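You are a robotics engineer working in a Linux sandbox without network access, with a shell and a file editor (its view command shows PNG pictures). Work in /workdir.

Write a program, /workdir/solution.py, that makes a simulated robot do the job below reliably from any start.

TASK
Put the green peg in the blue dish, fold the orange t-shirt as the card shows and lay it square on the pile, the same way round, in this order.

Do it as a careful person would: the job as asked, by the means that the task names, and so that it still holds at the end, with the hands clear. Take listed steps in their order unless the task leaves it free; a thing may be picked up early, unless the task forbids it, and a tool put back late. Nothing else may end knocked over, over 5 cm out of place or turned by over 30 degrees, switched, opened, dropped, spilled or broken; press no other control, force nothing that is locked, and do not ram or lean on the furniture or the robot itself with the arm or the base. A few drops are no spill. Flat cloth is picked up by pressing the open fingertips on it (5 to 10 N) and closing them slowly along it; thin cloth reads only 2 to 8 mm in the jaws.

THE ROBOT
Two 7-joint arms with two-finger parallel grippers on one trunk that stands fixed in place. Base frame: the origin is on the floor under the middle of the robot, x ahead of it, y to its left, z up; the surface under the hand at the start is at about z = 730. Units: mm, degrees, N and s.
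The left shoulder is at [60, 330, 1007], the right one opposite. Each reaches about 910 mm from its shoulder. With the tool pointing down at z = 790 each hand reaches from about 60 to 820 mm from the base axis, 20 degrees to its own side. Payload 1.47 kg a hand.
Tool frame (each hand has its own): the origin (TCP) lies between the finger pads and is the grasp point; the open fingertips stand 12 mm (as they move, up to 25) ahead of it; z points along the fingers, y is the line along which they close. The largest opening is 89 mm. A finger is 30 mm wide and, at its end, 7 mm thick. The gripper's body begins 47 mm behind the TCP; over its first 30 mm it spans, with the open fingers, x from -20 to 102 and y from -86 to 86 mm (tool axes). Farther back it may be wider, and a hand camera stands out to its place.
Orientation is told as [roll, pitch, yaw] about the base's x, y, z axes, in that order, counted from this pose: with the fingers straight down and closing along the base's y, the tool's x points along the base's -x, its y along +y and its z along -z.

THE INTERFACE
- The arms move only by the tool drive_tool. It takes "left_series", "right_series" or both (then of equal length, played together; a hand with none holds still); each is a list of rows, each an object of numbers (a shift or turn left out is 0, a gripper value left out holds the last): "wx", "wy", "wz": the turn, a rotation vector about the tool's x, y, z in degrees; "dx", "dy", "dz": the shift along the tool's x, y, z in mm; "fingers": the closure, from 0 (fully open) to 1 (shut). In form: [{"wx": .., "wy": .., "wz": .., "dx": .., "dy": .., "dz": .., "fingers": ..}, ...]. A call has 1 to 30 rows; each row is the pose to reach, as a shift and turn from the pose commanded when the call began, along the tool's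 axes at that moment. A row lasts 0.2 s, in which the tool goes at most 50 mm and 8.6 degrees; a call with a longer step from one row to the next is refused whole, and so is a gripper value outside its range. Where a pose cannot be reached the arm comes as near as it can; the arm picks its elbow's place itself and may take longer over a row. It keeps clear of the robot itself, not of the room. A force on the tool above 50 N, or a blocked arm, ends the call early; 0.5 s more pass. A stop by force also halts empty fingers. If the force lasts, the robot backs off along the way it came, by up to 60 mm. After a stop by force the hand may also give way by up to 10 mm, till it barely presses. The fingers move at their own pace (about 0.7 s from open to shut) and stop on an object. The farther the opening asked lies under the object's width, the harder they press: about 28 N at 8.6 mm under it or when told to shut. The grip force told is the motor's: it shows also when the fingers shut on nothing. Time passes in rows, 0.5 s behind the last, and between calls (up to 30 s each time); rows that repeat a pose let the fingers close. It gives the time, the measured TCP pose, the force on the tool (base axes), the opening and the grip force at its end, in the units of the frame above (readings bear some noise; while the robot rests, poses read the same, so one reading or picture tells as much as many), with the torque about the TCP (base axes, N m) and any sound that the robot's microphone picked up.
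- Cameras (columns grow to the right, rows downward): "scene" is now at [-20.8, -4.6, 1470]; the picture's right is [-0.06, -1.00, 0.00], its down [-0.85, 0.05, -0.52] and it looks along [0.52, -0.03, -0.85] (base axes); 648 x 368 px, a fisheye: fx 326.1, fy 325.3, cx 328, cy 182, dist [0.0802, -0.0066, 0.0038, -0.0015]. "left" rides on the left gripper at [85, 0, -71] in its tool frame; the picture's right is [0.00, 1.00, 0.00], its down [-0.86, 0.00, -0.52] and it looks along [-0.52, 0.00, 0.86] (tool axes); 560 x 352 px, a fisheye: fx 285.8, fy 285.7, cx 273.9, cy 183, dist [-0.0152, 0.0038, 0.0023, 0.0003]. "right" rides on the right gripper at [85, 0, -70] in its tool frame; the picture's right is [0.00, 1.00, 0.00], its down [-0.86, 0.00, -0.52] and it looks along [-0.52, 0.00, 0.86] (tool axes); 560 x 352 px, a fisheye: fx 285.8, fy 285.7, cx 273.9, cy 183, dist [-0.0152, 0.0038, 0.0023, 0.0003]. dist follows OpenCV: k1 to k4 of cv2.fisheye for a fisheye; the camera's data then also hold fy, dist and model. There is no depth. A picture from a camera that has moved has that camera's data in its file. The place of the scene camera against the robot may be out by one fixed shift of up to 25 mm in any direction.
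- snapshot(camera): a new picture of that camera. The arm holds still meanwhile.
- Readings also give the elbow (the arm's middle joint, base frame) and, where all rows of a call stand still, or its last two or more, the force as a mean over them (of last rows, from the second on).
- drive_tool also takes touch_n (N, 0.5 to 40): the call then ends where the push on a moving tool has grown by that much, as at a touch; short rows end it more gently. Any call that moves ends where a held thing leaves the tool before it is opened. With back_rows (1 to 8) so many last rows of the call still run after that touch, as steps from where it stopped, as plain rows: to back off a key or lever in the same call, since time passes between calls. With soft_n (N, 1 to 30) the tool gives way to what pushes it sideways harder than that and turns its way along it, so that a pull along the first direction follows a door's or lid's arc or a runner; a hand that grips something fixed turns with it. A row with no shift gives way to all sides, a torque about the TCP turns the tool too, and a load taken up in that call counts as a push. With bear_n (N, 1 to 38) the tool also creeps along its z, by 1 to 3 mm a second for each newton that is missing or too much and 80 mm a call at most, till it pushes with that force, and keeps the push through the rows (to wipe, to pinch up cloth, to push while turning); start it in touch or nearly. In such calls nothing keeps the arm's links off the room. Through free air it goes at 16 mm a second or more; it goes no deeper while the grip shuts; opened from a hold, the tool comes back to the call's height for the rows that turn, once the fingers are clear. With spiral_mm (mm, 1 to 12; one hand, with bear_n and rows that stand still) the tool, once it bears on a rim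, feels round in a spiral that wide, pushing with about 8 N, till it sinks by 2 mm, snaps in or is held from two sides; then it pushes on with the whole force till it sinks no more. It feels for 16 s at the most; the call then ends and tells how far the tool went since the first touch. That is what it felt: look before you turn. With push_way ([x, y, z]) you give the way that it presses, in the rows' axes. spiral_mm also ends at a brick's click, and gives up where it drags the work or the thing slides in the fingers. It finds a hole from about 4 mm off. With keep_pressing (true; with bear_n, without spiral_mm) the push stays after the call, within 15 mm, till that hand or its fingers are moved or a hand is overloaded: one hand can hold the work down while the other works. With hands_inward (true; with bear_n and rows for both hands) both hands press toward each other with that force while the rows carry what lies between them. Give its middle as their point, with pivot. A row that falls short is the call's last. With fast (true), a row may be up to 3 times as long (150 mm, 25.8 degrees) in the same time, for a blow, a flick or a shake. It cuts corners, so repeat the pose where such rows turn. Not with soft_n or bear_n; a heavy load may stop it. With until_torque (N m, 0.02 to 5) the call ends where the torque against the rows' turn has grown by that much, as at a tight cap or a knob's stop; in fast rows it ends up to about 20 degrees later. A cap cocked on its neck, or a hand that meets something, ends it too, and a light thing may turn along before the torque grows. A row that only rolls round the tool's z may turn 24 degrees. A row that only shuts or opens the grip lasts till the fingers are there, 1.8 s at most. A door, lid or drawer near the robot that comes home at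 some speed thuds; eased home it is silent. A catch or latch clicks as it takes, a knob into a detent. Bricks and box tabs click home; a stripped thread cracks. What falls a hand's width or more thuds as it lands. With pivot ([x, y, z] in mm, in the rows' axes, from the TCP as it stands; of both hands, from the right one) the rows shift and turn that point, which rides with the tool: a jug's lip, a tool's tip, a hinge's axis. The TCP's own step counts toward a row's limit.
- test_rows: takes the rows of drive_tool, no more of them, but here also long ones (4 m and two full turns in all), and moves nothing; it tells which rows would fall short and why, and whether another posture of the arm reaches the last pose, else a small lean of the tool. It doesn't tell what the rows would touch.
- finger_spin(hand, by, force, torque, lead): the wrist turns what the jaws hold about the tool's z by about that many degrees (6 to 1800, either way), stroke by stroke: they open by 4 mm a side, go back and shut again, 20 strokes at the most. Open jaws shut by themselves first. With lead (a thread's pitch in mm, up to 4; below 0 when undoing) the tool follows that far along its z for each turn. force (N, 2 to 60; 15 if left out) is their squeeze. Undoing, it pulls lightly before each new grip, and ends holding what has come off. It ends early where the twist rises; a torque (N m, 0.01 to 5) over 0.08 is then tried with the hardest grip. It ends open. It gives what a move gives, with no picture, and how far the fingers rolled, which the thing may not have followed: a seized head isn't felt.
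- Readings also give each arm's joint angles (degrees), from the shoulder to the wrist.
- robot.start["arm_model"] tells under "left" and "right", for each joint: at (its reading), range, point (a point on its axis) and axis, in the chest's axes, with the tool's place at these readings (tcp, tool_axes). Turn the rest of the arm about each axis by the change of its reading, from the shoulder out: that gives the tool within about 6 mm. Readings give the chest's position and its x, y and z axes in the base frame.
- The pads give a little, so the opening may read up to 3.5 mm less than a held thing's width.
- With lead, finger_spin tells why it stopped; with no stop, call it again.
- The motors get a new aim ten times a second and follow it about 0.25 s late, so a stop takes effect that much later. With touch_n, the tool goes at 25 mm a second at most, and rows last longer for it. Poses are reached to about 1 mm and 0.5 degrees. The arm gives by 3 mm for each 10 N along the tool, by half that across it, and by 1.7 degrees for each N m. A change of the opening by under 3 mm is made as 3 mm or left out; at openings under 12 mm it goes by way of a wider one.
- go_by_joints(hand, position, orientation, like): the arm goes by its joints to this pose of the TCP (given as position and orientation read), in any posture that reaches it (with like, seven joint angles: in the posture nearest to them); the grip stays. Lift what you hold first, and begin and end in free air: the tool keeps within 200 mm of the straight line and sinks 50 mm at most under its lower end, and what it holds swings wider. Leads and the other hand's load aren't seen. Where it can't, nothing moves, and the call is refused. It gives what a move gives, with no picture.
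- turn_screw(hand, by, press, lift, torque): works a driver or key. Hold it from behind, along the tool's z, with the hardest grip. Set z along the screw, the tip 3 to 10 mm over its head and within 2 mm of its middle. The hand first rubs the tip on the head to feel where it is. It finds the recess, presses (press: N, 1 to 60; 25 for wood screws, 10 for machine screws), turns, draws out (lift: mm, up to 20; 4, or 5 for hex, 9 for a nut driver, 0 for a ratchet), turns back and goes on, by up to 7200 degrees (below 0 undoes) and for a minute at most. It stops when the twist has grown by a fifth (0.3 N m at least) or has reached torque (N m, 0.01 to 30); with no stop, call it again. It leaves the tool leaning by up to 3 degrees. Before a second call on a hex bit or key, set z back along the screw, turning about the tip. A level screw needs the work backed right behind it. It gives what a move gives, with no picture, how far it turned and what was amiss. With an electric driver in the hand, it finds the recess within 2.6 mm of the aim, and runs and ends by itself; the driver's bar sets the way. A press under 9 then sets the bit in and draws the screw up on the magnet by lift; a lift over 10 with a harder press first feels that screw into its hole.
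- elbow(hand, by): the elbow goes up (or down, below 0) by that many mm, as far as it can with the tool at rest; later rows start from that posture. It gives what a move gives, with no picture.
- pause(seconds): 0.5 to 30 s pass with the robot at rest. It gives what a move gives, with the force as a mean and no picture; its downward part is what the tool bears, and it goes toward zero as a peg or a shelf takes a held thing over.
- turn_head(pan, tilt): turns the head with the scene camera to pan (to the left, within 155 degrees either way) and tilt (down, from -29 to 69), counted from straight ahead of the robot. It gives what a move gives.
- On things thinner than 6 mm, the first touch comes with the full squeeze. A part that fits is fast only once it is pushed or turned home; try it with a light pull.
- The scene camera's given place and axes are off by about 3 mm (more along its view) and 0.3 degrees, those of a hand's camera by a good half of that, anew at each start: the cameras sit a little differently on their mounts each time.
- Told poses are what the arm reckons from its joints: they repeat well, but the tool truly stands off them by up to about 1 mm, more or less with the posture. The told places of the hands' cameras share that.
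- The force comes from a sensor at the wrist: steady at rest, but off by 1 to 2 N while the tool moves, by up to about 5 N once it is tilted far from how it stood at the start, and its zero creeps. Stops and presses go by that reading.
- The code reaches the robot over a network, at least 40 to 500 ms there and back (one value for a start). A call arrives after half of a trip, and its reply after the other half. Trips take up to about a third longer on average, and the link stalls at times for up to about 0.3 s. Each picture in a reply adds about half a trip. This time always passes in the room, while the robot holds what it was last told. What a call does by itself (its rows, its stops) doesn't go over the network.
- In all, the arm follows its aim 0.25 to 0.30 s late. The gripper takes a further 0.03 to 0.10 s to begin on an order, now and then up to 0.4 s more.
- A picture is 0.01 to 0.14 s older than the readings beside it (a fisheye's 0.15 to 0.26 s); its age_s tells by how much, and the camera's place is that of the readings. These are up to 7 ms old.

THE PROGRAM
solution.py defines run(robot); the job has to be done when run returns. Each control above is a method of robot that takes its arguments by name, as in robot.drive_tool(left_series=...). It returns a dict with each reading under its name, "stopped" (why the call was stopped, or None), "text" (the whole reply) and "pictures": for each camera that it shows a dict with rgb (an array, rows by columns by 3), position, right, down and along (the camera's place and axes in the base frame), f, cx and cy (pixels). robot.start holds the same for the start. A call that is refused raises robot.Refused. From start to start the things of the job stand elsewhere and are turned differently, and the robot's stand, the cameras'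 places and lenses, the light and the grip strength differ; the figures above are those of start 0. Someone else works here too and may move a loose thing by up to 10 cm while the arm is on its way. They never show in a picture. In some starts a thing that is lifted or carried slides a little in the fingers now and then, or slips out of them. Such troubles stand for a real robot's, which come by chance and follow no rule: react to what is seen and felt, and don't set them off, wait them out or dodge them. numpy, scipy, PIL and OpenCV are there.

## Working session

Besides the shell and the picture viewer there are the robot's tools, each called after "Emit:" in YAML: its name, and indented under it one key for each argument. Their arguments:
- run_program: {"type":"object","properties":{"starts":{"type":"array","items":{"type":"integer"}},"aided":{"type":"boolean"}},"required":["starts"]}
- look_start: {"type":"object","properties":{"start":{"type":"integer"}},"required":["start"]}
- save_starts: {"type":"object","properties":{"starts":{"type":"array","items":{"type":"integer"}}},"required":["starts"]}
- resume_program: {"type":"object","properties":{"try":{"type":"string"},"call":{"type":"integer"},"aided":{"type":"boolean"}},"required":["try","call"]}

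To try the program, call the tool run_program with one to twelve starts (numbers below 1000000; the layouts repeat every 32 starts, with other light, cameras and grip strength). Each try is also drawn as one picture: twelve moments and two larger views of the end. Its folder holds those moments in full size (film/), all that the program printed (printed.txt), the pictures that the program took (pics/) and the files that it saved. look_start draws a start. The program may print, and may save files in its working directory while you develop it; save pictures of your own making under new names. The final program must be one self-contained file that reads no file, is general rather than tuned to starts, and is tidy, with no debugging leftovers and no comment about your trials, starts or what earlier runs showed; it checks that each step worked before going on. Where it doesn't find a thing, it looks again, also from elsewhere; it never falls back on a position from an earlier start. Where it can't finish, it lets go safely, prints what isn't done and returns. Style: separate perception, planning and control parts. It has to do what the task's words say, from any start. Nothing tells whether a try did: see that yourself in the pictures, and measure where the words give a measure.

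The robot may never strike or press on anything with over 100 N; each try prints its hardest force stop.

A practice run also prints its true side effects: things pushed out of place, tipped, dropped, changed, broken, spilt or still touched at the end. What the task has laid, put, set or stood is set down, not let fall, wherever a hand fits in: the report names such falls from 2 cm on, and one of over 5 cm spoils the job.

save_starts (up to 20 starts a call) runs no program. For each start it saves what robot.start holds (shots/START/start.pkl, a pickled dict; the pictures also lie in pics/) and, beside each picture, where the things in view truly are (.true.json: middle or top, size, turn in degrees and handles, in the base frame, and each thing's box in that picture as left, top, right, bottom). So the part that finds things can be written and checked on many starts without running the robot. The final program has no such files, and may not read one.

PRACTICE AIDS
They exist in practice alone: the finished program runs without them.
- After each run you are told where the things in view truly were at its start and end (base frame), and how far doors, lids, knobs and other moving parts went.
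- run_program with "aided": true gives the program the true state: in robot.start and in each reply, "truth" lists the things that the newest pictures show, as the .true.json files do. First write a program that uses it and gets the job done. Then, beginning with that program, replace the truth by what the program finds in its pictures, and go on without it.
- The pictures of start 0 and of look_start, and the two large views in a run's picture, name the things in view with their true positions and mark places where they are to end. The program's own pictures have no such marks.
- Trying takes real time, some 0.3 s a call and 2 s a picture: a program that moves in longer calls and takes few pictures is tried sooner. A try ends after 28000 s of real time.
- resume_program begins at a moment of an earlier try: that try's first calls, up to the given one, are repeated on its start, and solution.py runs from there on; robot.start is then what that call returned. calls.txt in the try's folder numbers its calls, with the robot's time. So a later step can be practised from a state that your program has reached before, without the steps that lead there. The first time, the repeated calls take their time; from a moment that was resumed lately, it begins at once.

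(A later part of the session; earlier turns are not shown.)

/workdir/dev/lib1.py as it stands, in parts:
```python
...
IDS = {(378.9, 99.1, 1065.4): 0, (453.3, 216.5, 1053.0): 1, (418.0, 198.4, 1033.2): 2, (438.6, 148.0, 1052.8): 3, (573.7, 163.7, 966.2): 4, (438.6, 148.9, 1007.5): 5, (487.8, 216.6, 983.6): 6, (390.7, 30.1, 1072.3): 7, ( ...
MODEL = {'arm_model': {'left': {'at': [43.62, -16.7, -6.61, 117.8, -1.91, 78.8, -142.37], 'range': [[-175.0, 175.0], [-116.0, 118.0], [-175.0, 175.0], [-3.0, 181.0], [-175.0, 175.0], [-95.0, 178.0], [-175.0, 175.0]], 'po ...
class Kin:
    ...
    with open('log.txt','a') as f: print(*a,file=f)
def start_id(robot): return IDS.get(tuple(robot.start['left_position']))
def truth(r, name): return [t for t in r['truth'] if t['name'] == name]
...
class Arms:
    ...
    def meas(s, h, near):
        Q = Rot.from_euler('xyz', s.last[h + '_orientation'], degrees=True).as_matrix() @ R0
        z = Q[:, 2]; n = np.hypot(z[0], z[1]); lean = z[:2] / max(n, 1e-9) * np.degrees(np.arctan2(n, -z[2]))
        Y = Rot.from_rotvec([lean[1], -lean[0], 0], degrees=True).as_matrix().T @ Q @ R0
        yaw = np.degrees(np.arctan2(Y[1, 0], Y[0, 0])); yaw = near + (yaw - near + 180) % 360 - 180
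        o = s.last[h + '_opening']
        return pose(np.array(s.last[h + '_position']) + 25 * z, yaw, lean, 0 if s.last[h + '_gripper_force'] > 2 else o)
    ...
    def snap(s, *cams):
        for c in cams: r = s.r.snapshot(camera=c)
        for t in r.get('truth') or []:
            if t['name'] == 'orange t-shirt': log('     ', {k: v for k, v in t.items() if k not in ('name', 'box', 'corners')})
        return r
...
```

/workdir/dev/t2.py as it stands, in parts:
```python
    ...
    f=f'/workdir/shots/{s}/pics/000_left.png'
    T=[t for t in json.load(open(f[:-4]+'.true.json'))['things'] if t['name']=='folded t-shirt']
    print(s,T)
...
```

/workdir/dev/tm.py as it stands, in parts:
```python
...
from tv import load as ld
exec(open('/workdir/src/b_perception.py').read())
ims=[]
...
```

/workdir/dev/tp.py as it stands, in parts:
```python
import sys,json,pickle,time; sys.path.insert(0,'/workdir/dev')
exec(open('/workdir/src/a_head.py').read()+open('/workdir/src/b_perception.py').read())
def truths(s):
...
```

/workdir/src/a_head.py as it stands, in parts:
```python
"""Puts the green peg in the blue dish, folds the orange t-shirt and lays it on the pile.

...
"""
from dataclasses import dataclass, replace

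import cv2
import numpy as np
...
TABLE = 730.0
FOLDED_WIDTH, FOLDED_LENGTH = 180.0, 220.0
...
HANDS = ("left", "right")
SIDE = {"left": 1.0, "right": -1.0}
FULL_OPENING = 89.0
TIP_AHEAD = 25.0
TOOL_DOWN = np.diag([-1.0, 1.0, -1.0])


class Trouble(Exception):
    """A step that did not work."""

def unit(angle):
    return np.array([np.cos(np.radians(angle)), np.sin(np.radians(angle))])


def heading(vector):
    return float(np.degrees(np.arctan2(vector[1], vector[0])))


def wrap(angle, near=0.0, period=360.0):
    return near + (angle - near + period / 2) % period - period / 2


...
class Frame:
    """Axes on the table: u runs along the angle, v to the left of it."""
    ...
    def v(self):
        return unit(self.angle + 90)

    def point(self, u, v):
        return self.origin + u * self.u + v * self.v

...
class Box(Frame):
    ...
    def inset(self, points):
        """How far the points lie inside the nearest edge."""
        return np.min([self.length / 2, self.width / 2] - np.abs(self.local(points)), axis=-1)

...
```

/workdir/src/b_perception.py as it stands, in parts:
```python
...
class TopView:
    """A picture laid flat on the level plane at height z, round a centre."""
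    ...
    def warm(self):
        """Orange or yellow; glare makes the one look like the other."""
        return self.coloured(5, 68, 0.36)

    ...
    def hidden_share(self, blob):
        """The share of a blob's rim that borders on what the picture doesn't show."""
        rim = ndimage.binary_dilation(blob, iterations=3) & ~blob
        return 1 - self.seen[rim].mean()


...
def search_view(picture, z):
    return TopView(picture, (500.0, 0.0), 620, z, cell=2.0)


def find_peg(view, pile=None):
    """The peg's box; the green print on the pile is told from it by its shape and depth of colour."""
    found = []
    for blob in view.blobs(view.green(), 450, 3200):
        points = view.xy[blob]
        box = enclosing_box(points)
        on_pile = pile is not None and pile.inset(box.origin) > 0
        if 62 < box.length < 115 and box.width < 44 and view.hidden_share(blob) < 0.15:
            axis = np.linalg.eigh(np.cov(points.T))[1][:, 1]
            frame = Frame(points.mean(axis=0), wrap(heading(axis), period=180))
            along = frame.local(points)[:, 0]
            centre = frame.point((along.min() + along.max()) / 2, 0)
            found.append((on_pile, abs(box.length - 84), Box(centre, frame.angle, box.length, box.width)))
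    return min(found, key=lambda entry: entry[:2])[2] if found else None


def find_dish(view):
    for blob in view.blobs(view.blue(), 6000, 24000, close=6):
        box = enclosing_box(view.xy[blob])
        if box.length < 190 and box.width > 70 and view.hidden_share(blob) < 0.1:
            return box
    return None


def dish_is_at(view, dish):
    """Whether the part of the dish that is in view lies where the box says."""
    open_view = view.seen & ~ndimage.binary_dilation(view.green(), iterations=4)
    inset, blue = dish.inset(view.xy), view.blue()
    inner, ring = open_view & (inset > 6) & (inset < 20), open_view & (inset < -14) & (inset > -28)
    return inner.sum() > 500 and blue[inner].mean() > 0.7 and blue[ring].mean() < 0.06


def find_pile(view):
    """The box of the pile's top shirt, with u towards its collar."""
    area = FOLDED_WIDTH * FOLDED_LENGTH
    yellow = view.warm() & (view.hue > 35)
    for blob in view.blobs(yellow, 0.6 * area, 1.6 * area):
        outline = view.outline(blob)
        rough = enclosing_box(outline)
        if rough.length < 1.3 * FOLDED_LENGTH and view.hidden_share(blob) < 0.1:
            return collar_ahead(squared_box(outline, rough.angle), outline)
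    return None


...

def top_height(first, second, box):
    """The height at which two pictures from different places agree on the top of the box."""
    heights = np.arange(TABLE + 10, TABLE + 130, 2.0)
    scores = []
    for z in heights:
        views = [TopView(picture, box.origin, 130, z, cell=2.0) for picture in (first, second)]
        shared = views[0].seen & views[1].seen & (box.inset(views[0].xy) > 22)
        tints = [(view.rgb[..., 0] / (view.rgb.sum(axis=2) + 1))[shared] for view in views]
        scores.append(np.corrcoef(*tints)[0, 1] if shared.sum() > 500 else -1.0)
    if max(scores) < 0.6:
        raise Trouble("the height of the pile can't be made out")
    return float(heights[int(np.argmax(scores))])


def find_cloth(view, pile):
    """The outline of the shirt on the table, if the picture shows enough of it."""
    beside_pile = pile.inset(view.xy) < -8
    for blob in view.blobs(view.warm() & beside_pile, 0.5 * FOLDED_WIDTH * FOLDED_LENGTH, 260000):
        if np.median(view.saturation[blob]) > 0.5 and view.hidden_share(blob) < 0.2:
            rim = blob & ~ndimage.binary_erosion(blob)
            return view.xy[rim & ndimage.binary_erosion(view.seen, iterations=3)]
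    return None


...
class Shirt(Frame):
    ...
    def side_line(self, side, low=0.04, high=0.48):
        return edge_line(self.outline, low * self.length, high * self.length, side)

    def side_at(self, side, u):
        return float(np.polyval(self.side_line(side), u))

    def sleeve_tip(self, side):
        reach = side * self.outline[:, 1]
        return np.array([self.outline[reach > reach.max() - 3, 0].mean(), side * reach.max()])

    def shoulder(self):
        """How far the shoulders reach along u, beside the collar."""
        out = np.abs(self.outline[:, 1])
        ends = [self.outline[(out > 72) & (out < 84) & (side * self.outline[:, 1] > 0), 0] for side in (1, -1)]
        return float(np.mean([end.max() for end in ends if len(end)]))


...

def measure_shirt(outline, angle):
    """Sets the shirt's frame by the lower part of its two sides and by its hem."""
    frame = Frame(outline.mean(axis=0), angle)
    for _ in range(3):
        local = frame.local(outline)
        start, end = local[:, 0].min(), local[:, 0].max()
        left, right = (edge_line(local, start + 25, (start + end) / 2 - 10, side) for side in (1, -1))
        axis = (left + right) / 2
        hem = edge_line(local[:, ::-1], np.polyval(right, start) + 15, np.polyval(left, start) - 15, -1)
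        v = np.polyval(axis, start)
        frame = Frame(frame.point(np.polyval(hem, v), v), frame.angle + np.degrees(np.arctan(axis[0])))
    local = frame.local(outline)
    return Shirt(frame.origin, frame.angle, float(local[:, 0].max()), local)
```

View /workdir/dev/m1.png

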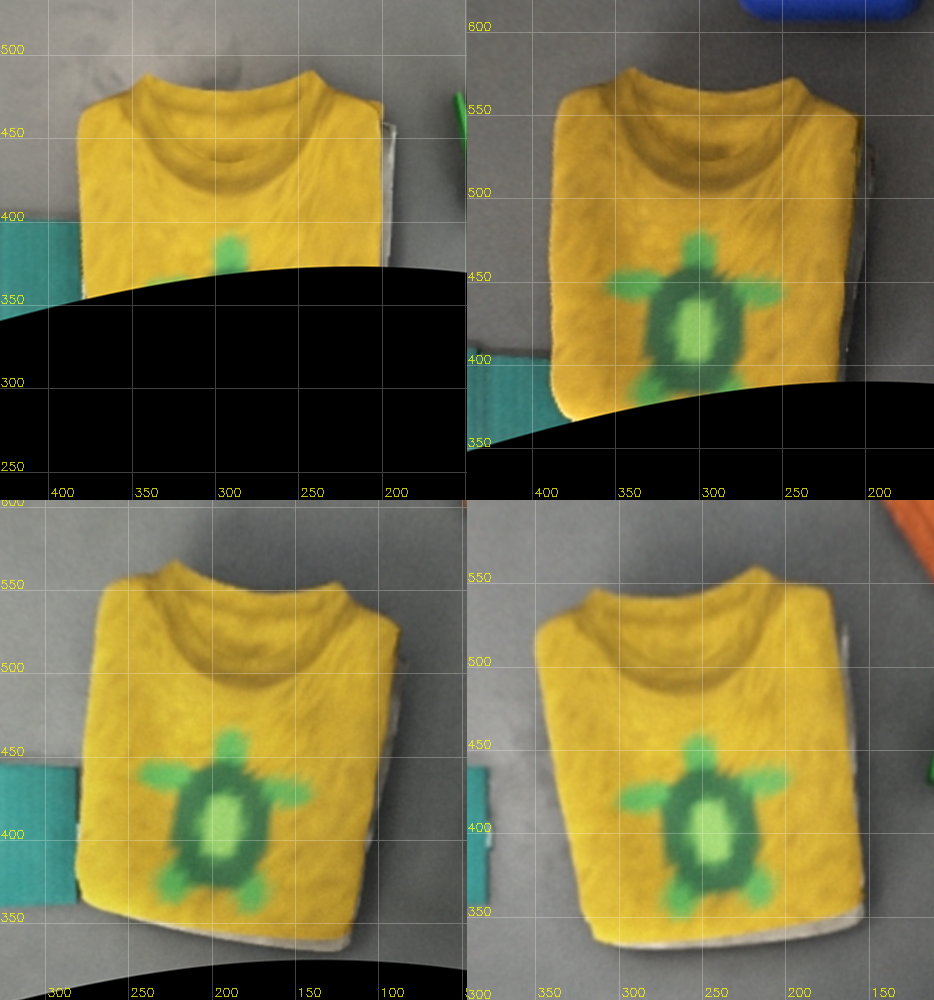

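```bash
cd /workdir && cat > src/c_planning.py <<'EOF'


# ------------------------------------------------------------------ planning

@dataclass(frozen=True)
class Pose:
    """A hand: where its fingertips are, its yaw, its opening, and how its fingers lean in x and y."""
    tip: np.ndarray
    yaw: float
    opening: float = FULL_OPENING
    lean: tuple = (0.0, 0.0)

    @property
    def axes(self):
        lean = Rotation.from_rotvec([self.lean[1], -self.lean[0], 0], degrees=True)
        return (lean * Rotation.from_euler("z", self.yaw, degrees=True)).as_matrix() @ TOOL_DOWN

    @property
    def tcp(self):
        return self.tip - TIP_AHEAD * self.axes[:, 2]

    def moved(self, level=(0.0, 0.0), up=0.0, **changes):
        return replace(self, tip=self.tip + [*level, up], **changes)

    def at_height(self, z):
        return self.moved(up=z - self.tip[2])

    def towards(self, goal, share):
        return Pose(self.tip + share * (goal.tip - self.tip), self.yaw + share * (goal.yaw - self.yaw),
                    goal.opening, self.lean + share * np.subtract(goal.lean, self.lean))

    def rows_to(self, goal, stride):
        """How many rows the way to the goal takes."""
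        tilt = np.linalg.norm(np.subtract(goal.lean, self.lean))
        shift = np.linalg.norm(goal.tip - self.tip) + TIP_AHEAD * np.radians(tilt)
        return max(1, int(np.ceil(max(shift / stride, np.hypot(goal.yaw - self.yaw, tilt) / 7.8))))


def pose_at(point, z, yaw, opening=FULL_OPENING, lean=(0.0, 0.0)):
    return Pose(np.array([*point, z]), yaw, opening, lean)


class Reach:
    """What an arm can reach with its elbow up."""

    def __init__(self, start, hand):
        model = start["arm_model"][hand]
        points = np.array(model["point"])
        self.side = SIDE[hand]
        self.shoulder = start["chest position"] + points[0] @ np.array(start["chest axes"])
        self.span = np.linalg.norm(points[3] - points[0]) + np.linalg.norm(points[5] - points[3])
        wrist = np.array(model["tool_axes"]) @ (points[5] - model["tcp"])
        self.wrist_back, self.wrist_aside = -wrist[2], np.hypot(wrist[0], wrist[1])

    def shortfall(self, pose):
        along = pose.axes[:, 2]
        way = pose.tcp - self.wrist_back * along - self.shoulder
        aside = np.linalg.norm(np.cross(way, along)) - self.wrist_aside
        return np.hypot(way @ along, aside) - (self.span - 12)

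    def leaned(self, pose):
        """The pose, with the fingers leaning away from the shoulder as far as reaching it takes."""
        outward = unit(heading(pose.tip - self.shoulder))
        for lean in np.arange(0.0, 50.0, 1.0):
            candidate = replace(pose, lean=pose.lean + lean * outward)
            if self.shortfall(candidate) <= 0:
                return candidate
        raise Trouble(f"the place {pose.tip.round()} is out of reach")

    def posture(self, pose):
        bearing = heading(pose.tip - self.shoulder)
        return [-self.side * bearing, 20.0, 0.0, 100.0, 0.0, 60.0, wrap(self.side * (pose.yaw - bearing) - 180)]


def viewing_pose(spot, height, yaw):
    """Puts the hand's camera over a spot, which then lies amid the part of the picture free of fingers."""
    pose = pose_at(spot, TABLE + height, yaw, lean=-16 * unit(yaw))
    return replace(pose, tip=pose.tip - pose.axes @ CAMERA_FROM_TIP)


@dataclass(frozen=True)
class Grip:
    """A pinch on an edge of the cloth. One finger stays on the cloth and the other scoops the edge up."""
    edge: np.ndarray
    inward: float
    yaw: float
    opening: float = 32.0
    scoop: float = 1.5

    @property
    def held(self):
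        """The place where the cloth will leave the fingertips."""
        return self.edge + (self.opening - PINCH_MARGIN) * unit(self.inward)

    def landing(self):
        lean = np.degrees(self.scoop / (self.opening + 7)) * unit(self.inward)
        middle = self.held - self.opening / 2 * unit(self.inward)
        return pose_at(middle, TABLE + 2 + self.scoop, self.yaw, self.opening, lean)

    def closing(self):
        """The hand shifts a row ahead of the fingers, which start late."""
        openings = [self.opening] * 2 + list(np.arange(self.opening, 11.9, -5)) + [0.0, 0.0]
        return [self.landing().moved((self.opening - max(ahead, 3)) / 2 * unit(self.inward), opening=opening)
                for opening, ahead in zip(openings, openings[1:] + [0.0])]


def fold_path(start, crease, end_height, end_lean):
    """The arc that turns the held cloth over a crease; the crease's v points to the side that is held."""
    along, radius = crease.local(start.tip[:2])
    path = []
    for share in np.arange(2, 15) / 14:
        angle = np.pi * share
        z = TABLE + 3 + 0.85 * radius * np.sin(angle) + (end_height - 3) * min(1.0, 3 * share)
        lean = end_lean * np.clip((share - 0.3) / 0.6, 0, 1) * crease.v
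        path.append(pose_at(crease.point(along, radius * np.cos(angle)), z, start.yaw, 0.0, lean))
    return path


def release_path(start, away):
    """Opens the fingers a little and wipes the edge flat while leaving it."""
    return [start.moved(out * away, up, opening=18.0)
            for out, up in ((0, 0), (0, 0), (12, 0), (26, 2), (36, 14), (36, 50))]


def side_grips(shirt, side):
    """The hand on that side takes the sleeve's tip and the other one the corner of the hem."""
    near, far = HANDS[::int(side)]
    inward = shirt.angle - 90 * side
    return {near: Grip(shirt.point(*shirt.sleeve_tip(side)), inward, shirt.angle + 180 * side),
            far: Grip(shirt.point(22, shirt.side_at(side, 22)), inward, shirt.angle)}


def hem_grips(strip):
    return {hand: Grip(strip.point(0, side * (strip.side_at(1, 20) - 24)), strip.angle,
                       strip.angle + 270 * side, opening=37.0, scoop=3.0) for hand, side in SIDE.items()}


def peg_route(start, dish, pile):
    """Places by which the peg gets to the dish without passing over the pile."""
    def clear(route):
        return all(pile.inset(np.linspace(a, b, 30)[4:-4]).max() < -35 for a, b in zip(route, route[1:]))

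    def length(route):
        return np.linalg.norm(np.diff(route, axis=0), axis=1).sum()

    corners = list(replace(pile, length=pile.length + 100, width=pile.width + 100).corners())
    routes = [[start, *via, dish.origin] for count in range(3) for via in permutations(corners, count)]
    return min(routes, key=lambda route: (not clear(route), length(route)))[1:]
EOF
cat > src/d_control.py <<'EOF'


# ------------------------------------------------------------------- control

class Arms:
    """Moves the hands along lists of poses and keeps track of where they are."""

    def __init__(self, robot):
        self.robot, self.reading = robot, robot.start
        self.reach = {hand: Reach(robot.start, hand) for hand in HANDS}
        self.pose = {hand: self.measured(hand, 140 * SIDE[hand]) for hand in HANDS}

    def opening(self, hand):
        return self.reading[f"{hand}_opening"]

    def measured(self, hand, near_yaw):
        axes = Rotation.from_euler("xyz", self.reading[f"{hand}_orientation"], degrees=True).as_matrix() @ TOOL_DOWN
        along = axes[:, 2]
        lean = np.degrees(np.arctan2(np.hypot(*along[:2]), -along[2])) * unit(heading(along))
        upright = Rotation.from_rotvec([-lean[1], lean[0], 0], degrees=True).apply(-axes[:, 0])
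        return Pose(self.reading[f"{hand}_position"] + TIP_AHEAD * along, wrap(heading(upright), near_yaw),
                    self.opening(hand), lean)

    def rows(self, hand, path):
        origin, axes = self.pose[hand].tcp, self.pose[hand].axes
        return [dict(zip(("dx", "dy", "dz", "wx", "wy", "wz", "fingers"), map(float, (
            *(axes.T @ (pose.tcp - origin)), *Rotation.from_matrix(axes.T @ pose.axes).as_rotvec(degrees=True),
            np.clip(1 - pose.opening / FULL_OPENING, 0, 1))))) for pose in path]

    def note_arrival(self, hand, goal):
        """Keeps the goal as the hand's pose if it is there, else what is measured."""
        actual = self.measured(hand, (goal.yaw + self.pose[hand].yaw) / 2)
        there = np.linalg.norm(actual.tip - goal.tip) < 1.5 and np.abs(actual.axes - goal.axes).max() < 0.02
        self.pose[hand] = goal if there else replace(actual, opening=goal.opening)

    def follow(self, paths, stride=45.0, **options):
        """Takes the hands through their poses in step. Tells whether a touch ended the move."""
        last, steps = dict(self.pose), {hand: [] for hand in paths}
        for goals in zip(*paths.values()):
            goals = {hand: self.reach[hand].leaned(goal) for hand, goal in zip(paths, goals)}
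            count = max(last[hand].rows_to(goal, stride) for hand, goal in goals.items())
            for hand, goal in goals.items():
                steps[hand] += [last[hand].towards(goal, k / count) for k in range(1, count + 1)]
            last.update(goals)
        for first in range(0, len(steps[hand]), 30):
            part = {hand: path[first:first + 30] for hand, path in steps.items()}
            series = {f"{hand}_series": self.rows(hand, path) for hand, path in part.items()}
            self.reading = self.robot.drive_tool(**series, **options)
            for hand, path in part.items():
                self.note_arrival(hand, path[-1])
            if self.reading["stopped"] and "touch_n" in options:
                return True
            if self.reading["stopped"] or "out of reach" in self.reading["text"]:
                raise Trouble(f"a move was cut short: {self.reading['stopped'] or 'out of reach'}")
        return False

    def move(self, hand, *path, **options):
        return self.follow({hand: path}, **options)

    def travel(self, hand, goal):
        """Goes to a pose by way of a safe height, and takes a posture with the elbow up."""
        if self.pose[hand].tip[2] < SAFE_HEIGHT - 10:
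            self.move(hand, replace(self.pose[hand].at_height(SAFE_HEIGHT), lean=(0.0, 0.0)))
        reach = self.reach[hand]
        above = reach.leaned(goal.at_height(max(goal.tip[2], SAFE_HEIGHT)))
        orientation = Rotation.from_matrix(above.axes @ TOOL_DOWN).as_euler("xyz", degrees=True)
        self.reading = self.robot.go_by_joints(hand=hand, position=above.tcp.tolist(),
                                               orientation=orientation.tolist(), like=reach.posture(above))
        self.pose[hand] = replace(above, opening=self.pose[hand].opening)
        self.note_arrival(hand, self.pose[hand])
        if self.reading["stopped"]:
            raise Trouble(f"a move was cut short: {self.reading['stopped']}")
        self.move(hand, goal)

    def park(self, hand):
        self.travel(hand, pose_at((330.0, 400.0 * SIDE[hand]), 1020.0, 90 * SIDE[hand]))

    def picture(self, hand):
        self.reading = self.robot.pause(seconds=0.5)
        pose = self.measured(hand, 0.0)
        return {**self.robot.snapshot(camera=hand)["pictures"][hand], "tool": (pose.tcp, pose.axes, pose.opening)}

    def pinch(self, grips):
        """Pinches the cloth and lifts it a little. Tells whether every hand has it."""
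        self.follow({hand: [grip.landing().moved(up=30), grip.landing()] for hand, grip in grips.items()})
        self.follow({hand: grip.closing() for hand, grip in grips.items()}, bear_n=6)
        self.follow({hand: [self.pose[hand].moved(up=16)] for hand in grips})
        return self.hold_cloth(grips)

    def hold_cloth(self, hands):
        return all(self.opening(hand) > 1.0 for hand in hands)

    def let_go(self, hands):
        """Opens the fingers where they are and lifts them clear."""
        opened = {hand: self.pose[hand].moved(opening=max(self.opening(hand) + 15, 30.0)) for hand in hands}
        self.follow({hand: [pose, pose, pose, pose.moved(up=60)] for hand, pose in opened.items()})
EOF
python3 - <<'EOF'
import re
p='/workdir/src/a_head.py'; s=open(p).read()
s=s.replace("from dataclasses import dataclass, replace\n","from dataclasses import dataclass, replace\nfrom itertools import permutations\n")
s=s.replace("TOOL_DOWN = np.diag([-1.0, 1.0, -1.0])\n","TOOL_DOWN = np.diag([-1.0, 1.0, -1.0])\nCAMERA_FROM_TIP = np.array([85.0, 0.0, -96.0])\nSAFE_HEIGHT = TABLE + 200\nPINCH_MARGIN = 5.0\n")
open(p,'w').write(s)
p='/workdir/src/b_perception.py'; s=open(p).read()
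s=s.replace('''def find_cloth(view, pile):
    """The outline of the shirt on the table, if the picture shows enough of it."""
    beside_pile = pile.inset(view.xy) < -8
    for blob in view.blobs(view.warm() & beside_pile, 0.5 * FOLDED_WIDTH * FOLDED_LENGTH, 260000):
        if np.median(view.saturation[blob]) > 0.5 and view.hidden_share(blob) < 0.2:
            rim = blob & ~ndimage.binary_erosion(blob)
            return view.xy[rim & ndimage.binary_erosion(view.seen, iterations=3)]
    return None
''','''def cloth_blobs(view, pile, smallest):
    blobs = view.blobs(view.warm() & (pile.inset(view.xy) < -12), smallest, 260000)
    return [blob for blob in blobs if np.median(view.saturation[blob]) > 0.5]


def find_cloth(view, pile):
    """What the picture shows of the outline of the shirt on the table."""
    for blob in cloth_blobs(view, pile, 0.5 * FOLDED_WIDTH * FOLDED_LENGTH):
        rim = blob & ~ndimage.binary_erosion(blob)
        return view.xy[rim & ndimage.binary_erosion(view.seen, iterations=3)]
    return None


def find_edge(picture, pile, place, inward):
    """The point of the cloth's edge that a finger coming inward at this place meets first."""
    view, frame = TopView(picture, place, 60, TABLE + 3), Frame(place, inward)
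    for blob in cloth_blobs(view, pile, 500):
        local = frame.local(view.xy[blob])
        local = local[np.abs(local[:, 1]) < 10]
        if len(local) > 100:
            return frame.point(np.percentile(local[:, 0], 0.5), 0)
    return None
''')
open(p,'w').write(s)
EOF
cat > src/e_job.py <<'EOF'


# ----------------------------------------------------------------------- job

class Job:
    """The steps of the job. Each looks before it acts and checks what it has done."""

    SEARCH_SPOTS = ((470.0, 200.0), (560.0, 60.0), (400.0, 380.0))

    def __init__(self, robot):
        self.arms = Arms(robot)
        self.pile = self.pile_top = self.shirt_angle = None

    def view(self, hand, spot, height, yaw):
        self.arms.travel(hand, viewing_pose(spot, height, yaw))
        return self.arms.picture(hand)

    def search(self, name, hand, find, z, first=()):
        """Looks from one place after another till the thing is found; gives it and the picture."""
        for spot in [*first, *(np.array(self.SEARCH_SPOTS) * [1, SIDE[hand]])]:
            picture = self.view(hand, spot, 470, 0.0)
            found = find(search_view(picture, z))
            if found is not None:
                return found, picture
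        raise Trouble(f"the {name} was not found")

    def measure_pile(self):
        self.arms.park("right")
        rough, _ = self.search("pile", "left", find_pile, TABLE + 40)
        aside = self.view("left", rough.point(90, 0), 380, rough.angle + 90)
        above = self.view("left", rough.origin, 380, rough.angle + 90)
        self.pile_top = top_height(above, aside, rough)
        self.pile = find_pile(TopView(above, rough.origin, 220, self.pile_top - 3))
        if self.pile is None:
            raise Trouble("the pile was not found")

    # The peg

    def locate_dish(self):
        rough, _ = self.search("dish", "left", find_dish, TABLE + 25, [(560.0, self.pile.origin[1])])
        picture = self.view("left", rough.origin, 300, rough.angle % 180)
        dish = find_dish(TopView(picture, rough.origin, 220, TABLE + 25))
        if dish is None:
            raise Trouble("the dish was not found")
        return dish

    def take_peg(self):
        """Hovers over the peg till it is seen right under the hand, then grips its middle."""
        arms = self.arms
        peg, _ = self.search("peg", "left", lambda view: find_peg(view, self.pile), TABLE + 10)
        for _ in range(4):
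            floor = self.pile_top if self.pile.inset(peg.origin) > 0 else TABLE
            hover = pose_at(peg.origin, floor + 95, wrap(peg.angle, 60, 180), 42.0)
            if np.linalg.norm(hover.tip - arms.pose["left"].tip) < 60:
                arms.move("left", hover)
            else:
                arms.travel("left", hover)
            aim, peg = peg, find_peg(TopView(arms.picture("left"), peg.origin, 160, floor + 12), self.pile)
            if peg is None:
                return None
            if np.linalg.norm(peg.origin - aim.origin) < 10:
                break
        grip = pose_at(peg.origin, floor + 4, wrap(peg.angle, hover.yaw, 180), 42.0)
        arms.move("left", grip.moved(up=50), grip.moved(up=28))
        if not arms.move("left", grip, touch_n=8):
            arms.move("left", replace(grip, opening=0.0))
            if 10 < arms.opening("left") < 32:
                return floor
        arms.let_go(["left"])
        return None

    def set_peg_down(self, dish, floor):
        """Carries the peg low, and lowers it into the dish if that is still in its place."""
        arms = self.arms
        start = arms.pose["left"].at_height(max(floor + 20, TABLE + 46))
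        *way, middle = peg_route(start.tip[:2], dish, self.pile)
        over = pose_at(middle, start.tip[2], wrap(dish.angle, 90, 180), 0.0)
        arms.move("left", start, *[pose_at(place, start.tip[2], start.yaw, 0.0) for place in way], over, stride=25)
        while arms.opening("left") > 10 and not dish_is_at(TopView(arms.picture("left"), dish.origin, 110, TABLE + 25), dish):
            raise Trouble("dish moved")
        if arms.opening("left") > 10:
            arms.move("left", over.at_height(TABLE + 26), touch_n=4)
            arms.move("left", over.at_height(TABLE + 2), stride=2.5, touch_n=4)
        arms.let_go(["left"])

    def peg_is_in(self, dish):
        picture = self.view("left", dish.origin, 300, dish.angle % 180)
        dish = find_dish(TopView(picture, dish.origin, 220, TABLE + 25))
        peg = find_peg(TopView(picture, self.arms.pose["left"].tip[:2], 220, TABLE + 17), self.pile)
        return dish is not None and peg is not None and dish.inset(peg.corners()).min() > 0

    def put_peg_in_dish(self):
        for _ in range(5):
            dish = self.locate_dish()
            floor = self.take_peg()
            if floor is not None:
                self.set_peg_down(dish, floor)
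                if self.peg_is_in(dish):
                    return
        raise Trouble("the peg is not in the dish")

    # The shirt

    def locate_shirt(self, lengthwise=False):
        """Measures the shirt from right above it; lengthwise suits a shirt with its sides folded in."""
        self.arms.park("left")
        outline, _ = self.search("orange shirt", "right", lambda view: find_cloth(view, self.pile), TABLE + 4)
        if self.shirt_angle is None:
            self.shirt_angle = 0.0
        middle = (outline.min(axis=0) + outline.max(axis=0)) / 2
        if lengthwise:
            picture = self.view("right", middle, 360, self.shirt_angle - 90)
        else:
            picture = self.view("right", middle - 45 * unit(self.shirt_angle), 490, self.shirt_angle)
        outline = find_cloth(TopView(picture, middle, 340, TABLE + 4), self.pile)
        if outline is None:
            raise Trouble("the orange shirt was not found")
        return measure_shirt(outline, self.shirt_angle)

    def take_cloth(self, grips):
        """Sets each grip by a close look at its edge, then pinches. Tells whether every hand holds."""
        for hand, grip in grips.items():
            self.arms.travel(hand, grip.landing().moved(up=95))
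        for hand, grip in grips.items():
            edge = find_edge(self.arms.picture(hand), self.pile, grip.edge, grip.inward)
            if edge is None or np.linalg.norm(edge - grip.edge) > 14:
                return False
            grips[hand] = replace(grip, edge=edge)
        if self.arms.pinch(grips):
            return True
        self.arms.let_go(grips)
        return False

    def turn_over(self, crease, end_heights, end_leans):
        arms = self.arms
        arms.follow({hand: fold_path(arms.pose[hand], crease, end_heights[hand], end_leans[hand])
                     for hand in end_heights}, stride=48)
        arms.follow({hand: release_path(arms.pose[hand], -crease.v) for hand in end_heights})

    def room_for_left_hand(self, shirt):
        """How far the shirt has to go to the left for the left hand to reach its right hem corner."""
        landing = side_grips(shirt, -1)["left"].landing()
        return next(shift for shift in np.arange(0.0, 200.0, 2.0)
                    if self.arms.reach["left"].shortfall(landing.moved(shift * shirt.v)) <= 0)

    def fold_left_side(self):
        for _ in range(3):
            shirt = self.locate_shirt()
            self.half_width = shirt.side_at(1, 100)
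            grips = side_grips(shirt, 1)
            if self.take_cloth(grips):
                break
        else:
            raise Trouble("the left side of the shirt could not be gripped")
        shift = self.room_for_left_hand(shirt)
        if shift > 0:
            lift = {"left": 45.0, "right": 15.0}
            self.arms.follow({hand: [self.arms.pose[hand].moved((shift + 6) * shirt.v, lift[hand])] for hand in grips}, stride=16)
        crease = Frame(shirt.point(0, FOLDED_WIDTH / 2 + shift + 2), shirt.angle)
        self.turn_over(crease, {"left": 16, "right": 15}, {"left": 0, "right": 30})

    def fold_right_side(self):
        for _ in range(3):
            shirt = self.locate_shirt()
            grips = side_grips(shirt, -1)
            if self.take_cloth(grips):
                break
        else:
            raise Trouble("the right side of the shirt could not be gripped")
        left = shirt.side_line(1, 0.06, 0.8)
        middle = shirt.length / 2
        half = np.polyval(left, middle) - shirt.side_at(-1, 100) - self.half_width
        width = np.clip(2 * half, FOLDED_WIDTH - 4, FOLDED_WIDTH + 6)
        crease = Frame(shirt.point(middle, np.polyval(left, middle) - width - 2),
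                       shirt.angle + np.degrees(np.arctan(left[0])) + 180)
        self.turn_over(crease, {"left": 15, "right": 22}, {"left": 30, "right": 20})

    def fold_in_half(self):
        for _ in range(3):
            strip = self.locate_shirt(lengthwise=True)
            grips = hem_grips(strip)
            if self.take_cloth(grips):
                break
        else:
            raise Trouble("the hem could not be gripped")
        crease = Frame(strip.point(strip.shoulder() / 2, 0), strip.angle + 90)
        self.turn_over(crease, {"left": 24, "right": 24}, {"left": 0, "right": 20})
EOF
cat > dev/devtools.py <<'EOF'


# ======================= DEV =======================
import time, json
T0 = time.time()
IDS = __IDS__
MODEL = __MODEL__
def log(*a):
    with open('log.txt', 'a') as f: print(*a, file=f)
def rnd(x, n=0): return np.round(np.asarray(x, float), n).tolist() if n else np.round(np.asarray(x, float)).astype(int).tolist()
class Proxy:
    def __init__(s, robot):
        s.r = robot; s.Refused = robot.Refused; s.start = dict(robot.start); s.n = 0; s.truth = {}; s.shown = None
        if 'arm_model' not in s.start: s.start.update({k: v for k, v in MODEL.items() if k not in s.start})
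        if 'left_position' not in s.start: s.start.update(robot.pause(seconds=0.5)); s.start.update({k: v for k, v in MODEL.items() if k not in s.start})
        s.note(robot.start)
    def note(s, r):
        for t in r.get('truth') or []:
            if t['name'] != 'folded t-shirt' or t['centre'][2] > 750: s.truth[t['name']] = t
    def __getattr__(s, name):
        def call(**kw):
            import inspect
            who = [f.function for f in inspect.stack()[1:7] if f.function not in ('follow', 'move', 'run', '<module>', 'wrapped')][:2]
            try: r = getattr(s.r, name)(**kw)
            except s.Refused as e: log('REFUSED', name, who, str(e)[:400]); raise
            s.n += 1; s.note(r)
            if name == 'pause': return r
            if name == 'snapshot':
                t = s.truth.get('orange t-shirt'); d = t and {k: v for k, v in t.items() if k not in ('name', 'box', 'corners')}
                log(f'{s.n} snap', kw['camera'], d if d != s.shown else ''); s.shown = d
                return r
            hands = [h for h in HANDS if h + '_series' in kw or kw.get('hand') == h]
            odd = [l for l in r['text'].split('\n') if ': [' not in l and not l.split(':')[0].endswith(('time', 'opening', 'force'))]
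            def hs(h):
                Q = Rotation.from_euler('xyz', r[h + '_orientation'], degrees=True).as_matrix() @ TOOL_DOWN
                return f"| {h[0].upper()} {rnd(r[h + '_position'] + 25 * Q[:, 2], 1)} ln{rnd(np.degrees(np.arcsin(Q[:2, 2])))} F{rnd(r[h + '_ft_force'])} o{r[h + '_opening']} g{r[h + '_gripper_force']:.0f} J{rnd(r[h + '_joint angles'])}".replace(', ', ',')
            log(f"{s.n} {'/'.join(who)}{'*' if name != 'drive_tool' else ''} t={r['time']} w={time.time() - T0:.0f}", *map(hs, hands), *odd)
            return r
        return call
def show(x):
    if isinstance(x, Shirt):
        try: return f"Shirt {rnd(x.origin,1)} a{x.angle:.1f} L{x.length:.0f} left{rnd(np.polyval(x.side_line(1,.06,.5),[20,220]))}..{rnd(np.polyval(x.side_line(1,.5,.9),[240,400]))} right{rnd(np.polyval(x.side_line(-1,.06,.5),[20,220]))}..{rnd(np.polyval(x.side_line(-1,.5,.9),[240,400]))} tips{rnd(x.sleeve_tip(1))}{rnd(x.sleeve_tip(-1))} sh{x.shoulder():.0f}"
        except Exception as e: return f'Shirt {rnd(x.origin,1)} {e}'
    if isinstance(x, Box): return f"Box {rnd(x.origin,1)} a{x.angle:.1f} {x.length:.0f}x{x.width:.0f}"
    if isinstance(x, Frame): return f"Frame {rnd(x.origin,1)} a{x.angle:.1f}"
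    if isinstance(x, np.ndarray): return str(rnd(x, 1)) if x.size < 9 else f'array{x.shape}'
    return str(x)
def trace(*names):
    for name in names:
        def make(f, name):
            def wrapped(*a, **k):
                r = f(*a, **k); log('   >', name, show(r), ('from ' + show(a[2])) if name == 'find_edge' else ''); return r
            return wrapped
        globals()[name] = make(globals()[name], name)
trace('find_peg', 'find_dish', 'find_pile', 'top_height', 'measure_shirt', 'find_edge', 'dish_is_at')
def start_id(robot): return IDS.get(tuple(robot.start.get('left_position', ())))
EOF
cat > dev/build.py <<'EOF'
import sys,glob,re
src=''.join(open(f).read() for f in sorted(glob.glob('/workdir/src/[a-e]_*.py')))
if len(sys.argv)>1:
    lib=open('/workdir/dev/lib1.py').read()
    d=open('/workdir/dev/devtools.py').read()
    d=d.replace('__IDS__',re.search(r'^IDS = (.*)$',lib,re.M)[1]).replace('__MODEL__',re.search(r'^MODEL = (.*)$',lib,re.M)[1])
    src+=d+open(sys.argv[1]).read()
else: src+=open('/workdir/src/f_run.py').read()
open('/workdir/solution.py','w').write(src); compile(src,'solution.py','exec'); print(len(src.split('\n')),'lines')
EOF
cat > dev/x1.py <<'EOF'
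def run(robot):
    P = Proxy(robot); job = Job(P)
    log({k: (v.get('centre') or v.get('top'), v.get('yaw')) for k, v in P.truth.items() if 'teal' not in k})
    try:
        for step in (job.measure_pile, job.put_peg_in_dish, job.fold_left_side, job.fold_right_side, job.fold_in_half):
            log('=====', step.__name__); step()
        job.arms.park('left'); job.view('right', job.arms.pose['right'].tip[:2] + [-120, 60], 330, -90)
    except (Trouble, robot.Refused) as e:
        log('TROUBLE', e); print('TROUBLE', e)
EOF
python3 dev/build.py dev/x1.py && python3 - <<'EOF'
exec(open('/workdir/solution.py').read())
r=Reach(MODEL,'left'); print(r.shoulder,r.span,r.wrist_back,r.wrist_aside)
for x,y,t in ((260,-360,0),(400,-310,0),(600,-150,0),(600,-240,15),(600,-300,30),(600,-340,45)):
    p=pose_at((x,y),735,0,lean=t*unit(heading([x-60,y-330]))); print(x,y,t,round(r.shortfall(p)))
print(viewing_pose((470,200),470,0))
EOF
```

```text
829 lines
[  59.966  330.188 1006.9  ] 648.8124330250291 246.80193 75.98238913682698
260 -360 0 6
400 -310 0 12
600 -150 0 10
600 -240 15 5
600 -300 30 -4
600 -340 45 -8
Pose(tip=array([ 525.246058  ,  200.        , 1084.28970195]), yaw=0, opening=89.0, lean=array([-16.,  -0.]))
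```

Emit:
run_program:
  starts: [2,7,0]
  aided: true

```text
start 2: the program ran to its end; ended at 83 s after 56 calls; force stops 0; side effects: none; picture: runs/007_start2/film.png
truly, at the start (base frame, mm): green peg middle [474.0, 86.0, 738.0], turned -27.0 degrees; kid dish top [727.0, 225.0, 735.0], turned -90.0 degrees; orange t-shirt middle [536.0, -115.0, 732.0], its own corners (two of the hem, then the upper outer ends) [[304.0, -282.0, 732.0], [305.0, 51.0, 732.0], [651.0, 137.0, 733.0], [651.0, -368.0, 733.0]], the middle of its top edge [739.0, -115.0, 732.0], 100% lying open; folded t-shirt middle [450.0, 251.0, 761.0], turned -82.0 degrees; folded t-shirt middle [452.0, 248.0, 740.0], turned -85.0 degrees; teal mailer right inner wall middle [406.0, 427.0, 731.0], turned to -0.0 degrees (shut 90.0, open 0.0); teal mailer right wall top middle [406.0, 459.0, 731.0], turned to -0.0 degrees (shut 90.0, open 0.0); folding card middle [854.0, -200.0, 845.0], turned -92.0 degrees; teal mailer right outer wall middle [406.0, 492.0, 731.0], turned to -0.0 degrees (shut 90.0, open 0.0); blue dish middle [727.0, 225.0, 744.0], turned -90.0 degrees; teal mailer right back ear middle [486.0, 502.0, 731.0], turned to 0.0 degrees (shut 90.0, open 0.0); teal mailer right front ear middle [327.0, 503.0, 731.0], turned to -0.0 degrees (shut 90.0, open 0.0)
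truly, at the end (base frame, mm): green peg middle [729.0, 230.0, 743.0], turned 90.0 degrees; kid dish top [727.0, 225.0, 735.0], turned -90.0 degrees; orange t-shirt middle [536.0, -115.0, 732.0], its own corners (two of the hem, then the upper outer ends) [[304.0, -282.0, 732.0], [305.0, 51.0, 732.0], [651.0, 137.0, 733.0], [651.0, -368.0, 733.0]], the middle of its top edge [739.0, -115.0, 732.0], 100% lying open; teal mailer right inner wall middle [406.0, 427.0, 731.0], turned to -0.0 degrees (shut 90.0, open 0.0); teal mailer right wall top middle [406.0, 459.0, 731.0], turned to -0.0 degrees (shut 90.0, open 0.0); teal mailer right front ear middle [327.0, 503.0, 731.0], turned to -0.0 degrees (shut 90.0, open 0.0); teal mailer right outer wall middle [406.0, 492.0, 731.0], turned to -0.0 degrees (shut 90.0, open 0.0); folded t-shirt middle [450.0, 251.0, 761.0], turned -82.0 degrees; folded t-shirt middle [452.0, 248.0, 740.0], turned -85.0 degrees; teal mailer right back ear middle [486.0, 502.0, 731.0], turned to 0.0 degrees (shut 90.0, open 0.0); teal mailer front wall middle [325.0, 605.0, 731.0], turned to 0.0 degrees (shut 90.0, open 0.0); teal mailer middle [406.0, 605.0, 731.0], turned -90.0 degrees; teal mailer back wall middle [487.0, 605.0, 731.0], turned to -0.0 degrees (shut 90.0, open 0.0); teal mailer right lid wing middle [567.0, 511.0, 731.0], turned to 0.0 degrees (shut 90.0, open 0.0); teal mailer left front ear middle [327.0, 707.0, 731.0], turned to -0.0 degrees (shut 90.0, open 0.0); teal mailer lid middle [567.0, 605.0, 731.0], turned to -0.0 degrees (shut 90.0, open 0.0)
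truly, parts that move: teal mailer right inner wall turns from 90 (shut) to 0 (open) degrees: -0 at the start, -0 to -0 on the way, -0 at the end; teal mailer right wall top turns from 90 (shut) to 0 (open) degrees: -0 at the start, -0 to -0 on the way, -0 at the end; teal mailer right outer wall turns from 90 (shut) to 0 (open) degrees: -0 at the start, -0 to -0 on the way, -0 at the end; teal mailer right back ear turns from 90 (shut) to 0 (open) degrees: 0 at the start, 0 to 0 on the way, 0 at the end; teal mailer right front ear turns from 90 (shut) to 0 (open) degrees: -0 at the start, -0 to -0 on the way, -0 at the end; teal mailer right lid wing turns from 90 (shut) to 0 (open) degrees: 0 at the start, 0 to 0 on the way, 0 at the end; teal mailer lid turns from 90 (shut) to 0 (open) degrees: -0 at the start, -0 to -0 on the way, -0 at the end; teal mailer back wall turns from 90 (shut) to 0 (open) degrees: -0 at the start, -0 to -0 on the way, -0 at the end
TROUBLE an edge of the cloth is not in view

start 7: the program ran to its end; ended at 137 s after 82 calls; force stops 0; side effects: none; picture: runs/007_start7/film.png
truly, at the start (base frame, mm): green peg middle [403.0, -17.0, 738.0], turned 1.0 degrees; kid dish top [677.0, 75.0, 735.0], turned -90.0 degrees; orange t-shirt middle [486.0, -265.0, 732.0], its own corners (two of the hem, then the upper outer ends) [[255.0, -432.0, 732.0], [255.0, -99.0, 732.0], [601.0, -13.0, 733.0], [601.0, -517.0, 733.0]], the middle of its top edge [689.0, -265.0, 732.0], 100% lying open; folded t-shirt middle [412.0, 143.0, 761.0], turned -101.0 degrees; folded t-shirt middle [409.0, 131.0, 740.0], turned -103.0 degrees; folding card middle [808.0, -358.0, 845.0], turned -89.0 degrees; teal mailer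 right inner wall middle [356.0, 277.0, 731.0], turned to -0.0 degrees (shut 90.0, open 0.0); teal mailer right wall top middle [356.0, 309.0, 731.0], turned to -0.0 degrees (shut 90.0, open 0.0); blue dish middle [677.0, 75.0, 744.0], turned -90.0 degrees
truly, at the end (base frame, mm): green peg middle [676.0, 75.0, 743.0], turned 90.0 degrees; kid dish top [677.0, 75.0, 735.0], turned -90.0 degrees; orange t-shirt middle [484.0, -213.0, 734.0], its own corners (two of the hem, then the upper outer ends) [[254.0, -341.0, 732.0], [257.0, -159.0, 746.0], [587.0, -260.0, 746.0], [601.0, -425.0, 732.0]], the middle of its top edge [686.0, -171.0, 732.0], 77% lying open; teal mailer middle [356.0, 455.0, 731.0], turned -90.0 degrees; teal mailer right outer wall middle [356.0, 342.0, 731.0], turned to -0.0 degrees (shut 90.0, open 0.0); teal mailer right front ear middle [276.0, 353.0, 731.0], turned to -0.0 degrees (shut 90.0, open 0.0); teal mailer front wall middle [275.0, 455.0, 731.0], turned to 0.0 degrees (shut 90.0, open 0.0); teal mailer right wall top middle [356.0, 309.0, 731.0], turned to -0.0 degrees (shut 90.0, open 0.0); teal mailer right back ear middle [436.0, 353.0, 731.0], turned to 0.0 degrees (shut 90.0, open 0.0); teal mailer back wall middle [437.0, 455.0, 731.0], turned to -0.0 degrees (shut 90.0, open 0.0); teal mailer right inner wall middle [356.0, 277.0, 731.0], turned to -0.0 degrees (shut 90.0, open 0.0); teal mailer left front ear middle [276.0, 557.0, 731.0], turned to -0.0 degrees (shut 90.0, open 0.0); teal mailer left outer wall middle [356.0, 568.0, 731.0], turned to -0.0 degrees (shut 90.0, open 0.0); teal mailer left back ear middle [436.0, 557.0, 731.0], turned to 0.0 degrees (shut 90.0, open 0.0); teal mailer right lid wing middle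 [517.0, 362.0, 731.0], turned to 0.0 degrees (shut 90.0, open 0.0); teal mailer lid middle [516.0, 455.0, 731.0], turned to -0.0 degrees (shut 90.0, open 0.0)
truly, parts that move: teal mailer right inner wall turns from 90 (shut) to 0 (open) degrees: -0 at the start, -0 to -0 on the way, -0 at the end; teal mailer right wall top turns from 90 (shut) to 0 (open) degrees: -0 at the start, -0 to -0 on the way, -0 at the end; teal mailer right lid wing turns from 90 (shut) to 0 (open) degrees: 0 at the start, 0 to 0 on the way, 0 at the end; teal mailer right back ear turns from 90 (shut) to 0 (open) degrees: 0 at the start, 0 to 0 on the way, 0 at the end; teal mailer right outer wall turns from 90 (shut) to 0 (open) degrees: -0 at the start, -0 to -0 on the way, -0 at the end; teal mailer lid turns from 90 (shut) to 0 (open) degrees: -0 at the start, -0 to -0 on the way, -0 at the end; teal mailer back wall turns from 90 (shut) to 0 (open) degrees: -0 at the start, -0 to -0 on the way, -0 at the end; teal mailer tuck flap turns from 90 (shut) to 0 (open) degrees: -0 at the start, -0 to -0 on the way, -0 at the end
TROUBLE an edge of the cloth is not in view

start 0: the program ran to its end; ended at 140 s after 85 calls; force stops 0; side effects: none; picture: runs/007_start0/film.png
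truly, at the start (base frame, mm): green peg middle [325.0, -17.0, 738.0], turned 17.0 degrees; kid dish top [727.0, 125.0, 735.0], turned -90.0 degrees; orange t-shirt middle [536.0, -215.0, 732.0], its own corners (two of the hem, then the upper outer ends) [[304.0, -382.0, 732.0], [305.0, -49.0, 732.0], [651.0, 37.0, 733.0], [651.0, -468.0, 733.0]], the middle of its top edge [739.0, -215.0, 732.0], 100% lying open; folded t-shirt middle [465.0, 165.0, 761.0], turned -95.0 degrees; folded t-shirt middle [463.0, 153.0, 740.0], turned -97.0 degrees; teal mailer right inner wall middle [406.0, 327.0, 731.0], turned to -0.0 degrees (shut 90.0, open 0.0); teal mailer right wall top middle [406.0, 359.0, 731.0], turned to -0.0 degrees (shut 90.0, open 0.0); teal mailer right outer wall middle [406.0, 392.0, 731.0], turned to -0.0 degrees (shut 90.0, open 0.0)
truly, at the end (base frame, mm): green peg middle [729.0, 125.0, 743.0], turned 89.0 degrees; kid dish top [727.0, 125.0, 735.0], turned -90.0 degrees; orange t-shirt middle [530.0, -193.0, 734.0], its own corners (two of the hem, then the upper outer ends) [[299.0, -316.0, 732.0], [307.0, -144.0, 741.0], [638.0, -253.0, 741.0], [645.0, -404.0, 732.0]], the middle of its top edge [732.0, -152.0, 732.0], 75% lying open; folding card middle [862.0, -300.0, 845.0], turned -91.0 degrees; teal mailer right front ear middle [327.0, 403.0, 731.0], turned to -0.0 degrees (shut 90.0, open 0.0); teal mailer right outer wall middle [406.0, 392.0, 731.0], turned to -0.0 degrees (shut 90.0, open 0.0); teal mailer right wall top middle [406.0, 359.0, 731.0], turned to -0.0 degrees (shut 90.0, open 0.0); teal mailer front wall middle [325.0, 505.0, 731.0], turned to 0.0 degrees (shut 90.0, open 0.0); teal mailer right inner wall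 middle [406.0, 327.0, 731.0], turned to -0.0 degrees (shut 90.0, open 0.0); teal mailer middle [406.0, 505.0, 731.0], turned -90.0 degrees; teal mailer right back ear middle [486.0, 402.0, 731.0], turned to 0.0 degrees (shut 90.0, open 0.0); teal mailer back wall middle [487.0, 505.0, 731.0], turned to -0.0 degrees (shut 90.0, open 0.0); teal mailer left front ear middle [327.0, 607.0, 731.0], turned to -0.0 degrees (shut 90.0, open 0.0); teal mailer left outer wall middle [406.0, 618.0, 731.0], turned to -0.0 degrees (shut 90.0, open 0.0); teal mailer right lid wing middle [567.0, 411.0, 731.0], turned to 0.0 degrees (shut 90.0, open 0.0); folded t-shirt middle [465.0, 165.0, 761.0], turned -95.0 degrees
truly, parts that move: teal mailer right inner wall turns from 90 (shut) to 0 (open) degrees: -0 at the start, -0 to -0 on the way, -0 at the end; teal mailer right wall top turns from 90 (shut) to 0 (open) degrees: -0 at the start, -0 to -0 on the way, -0 at the end; teal mailer right outer wall turns from 90 (shut) to 0 (open) degrees: -0 at the start, -0 to -0 on the way, -0 at the end; teal mailer right back ear turns from 90 (shut) to 0 (open) degrees: 0 at the start, 0 to 0 on the way, 0 at the end; teal mailer right lid wing turns from 90 (shut) to 0 (open) degrees: 0 at the start, 0 to 0 on the way, 0 at the end; teal mailer lid turns from 90 (shut) to 0 (open) degrees: -0 at the start, -0 to -0 on the way, -0 at the end; teal mailer right front ear turns from 90 (shut) to 0 (open) degrees: -0 at the start, -0 to -0 on the way, -0 at the end; teal mailer back wall turns from 90 (shut) to 0 (open) degrees: -0 at the start, -0 to -0 on the way, -0 at the end
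TROUBLE it found no way there; nothing moved
```

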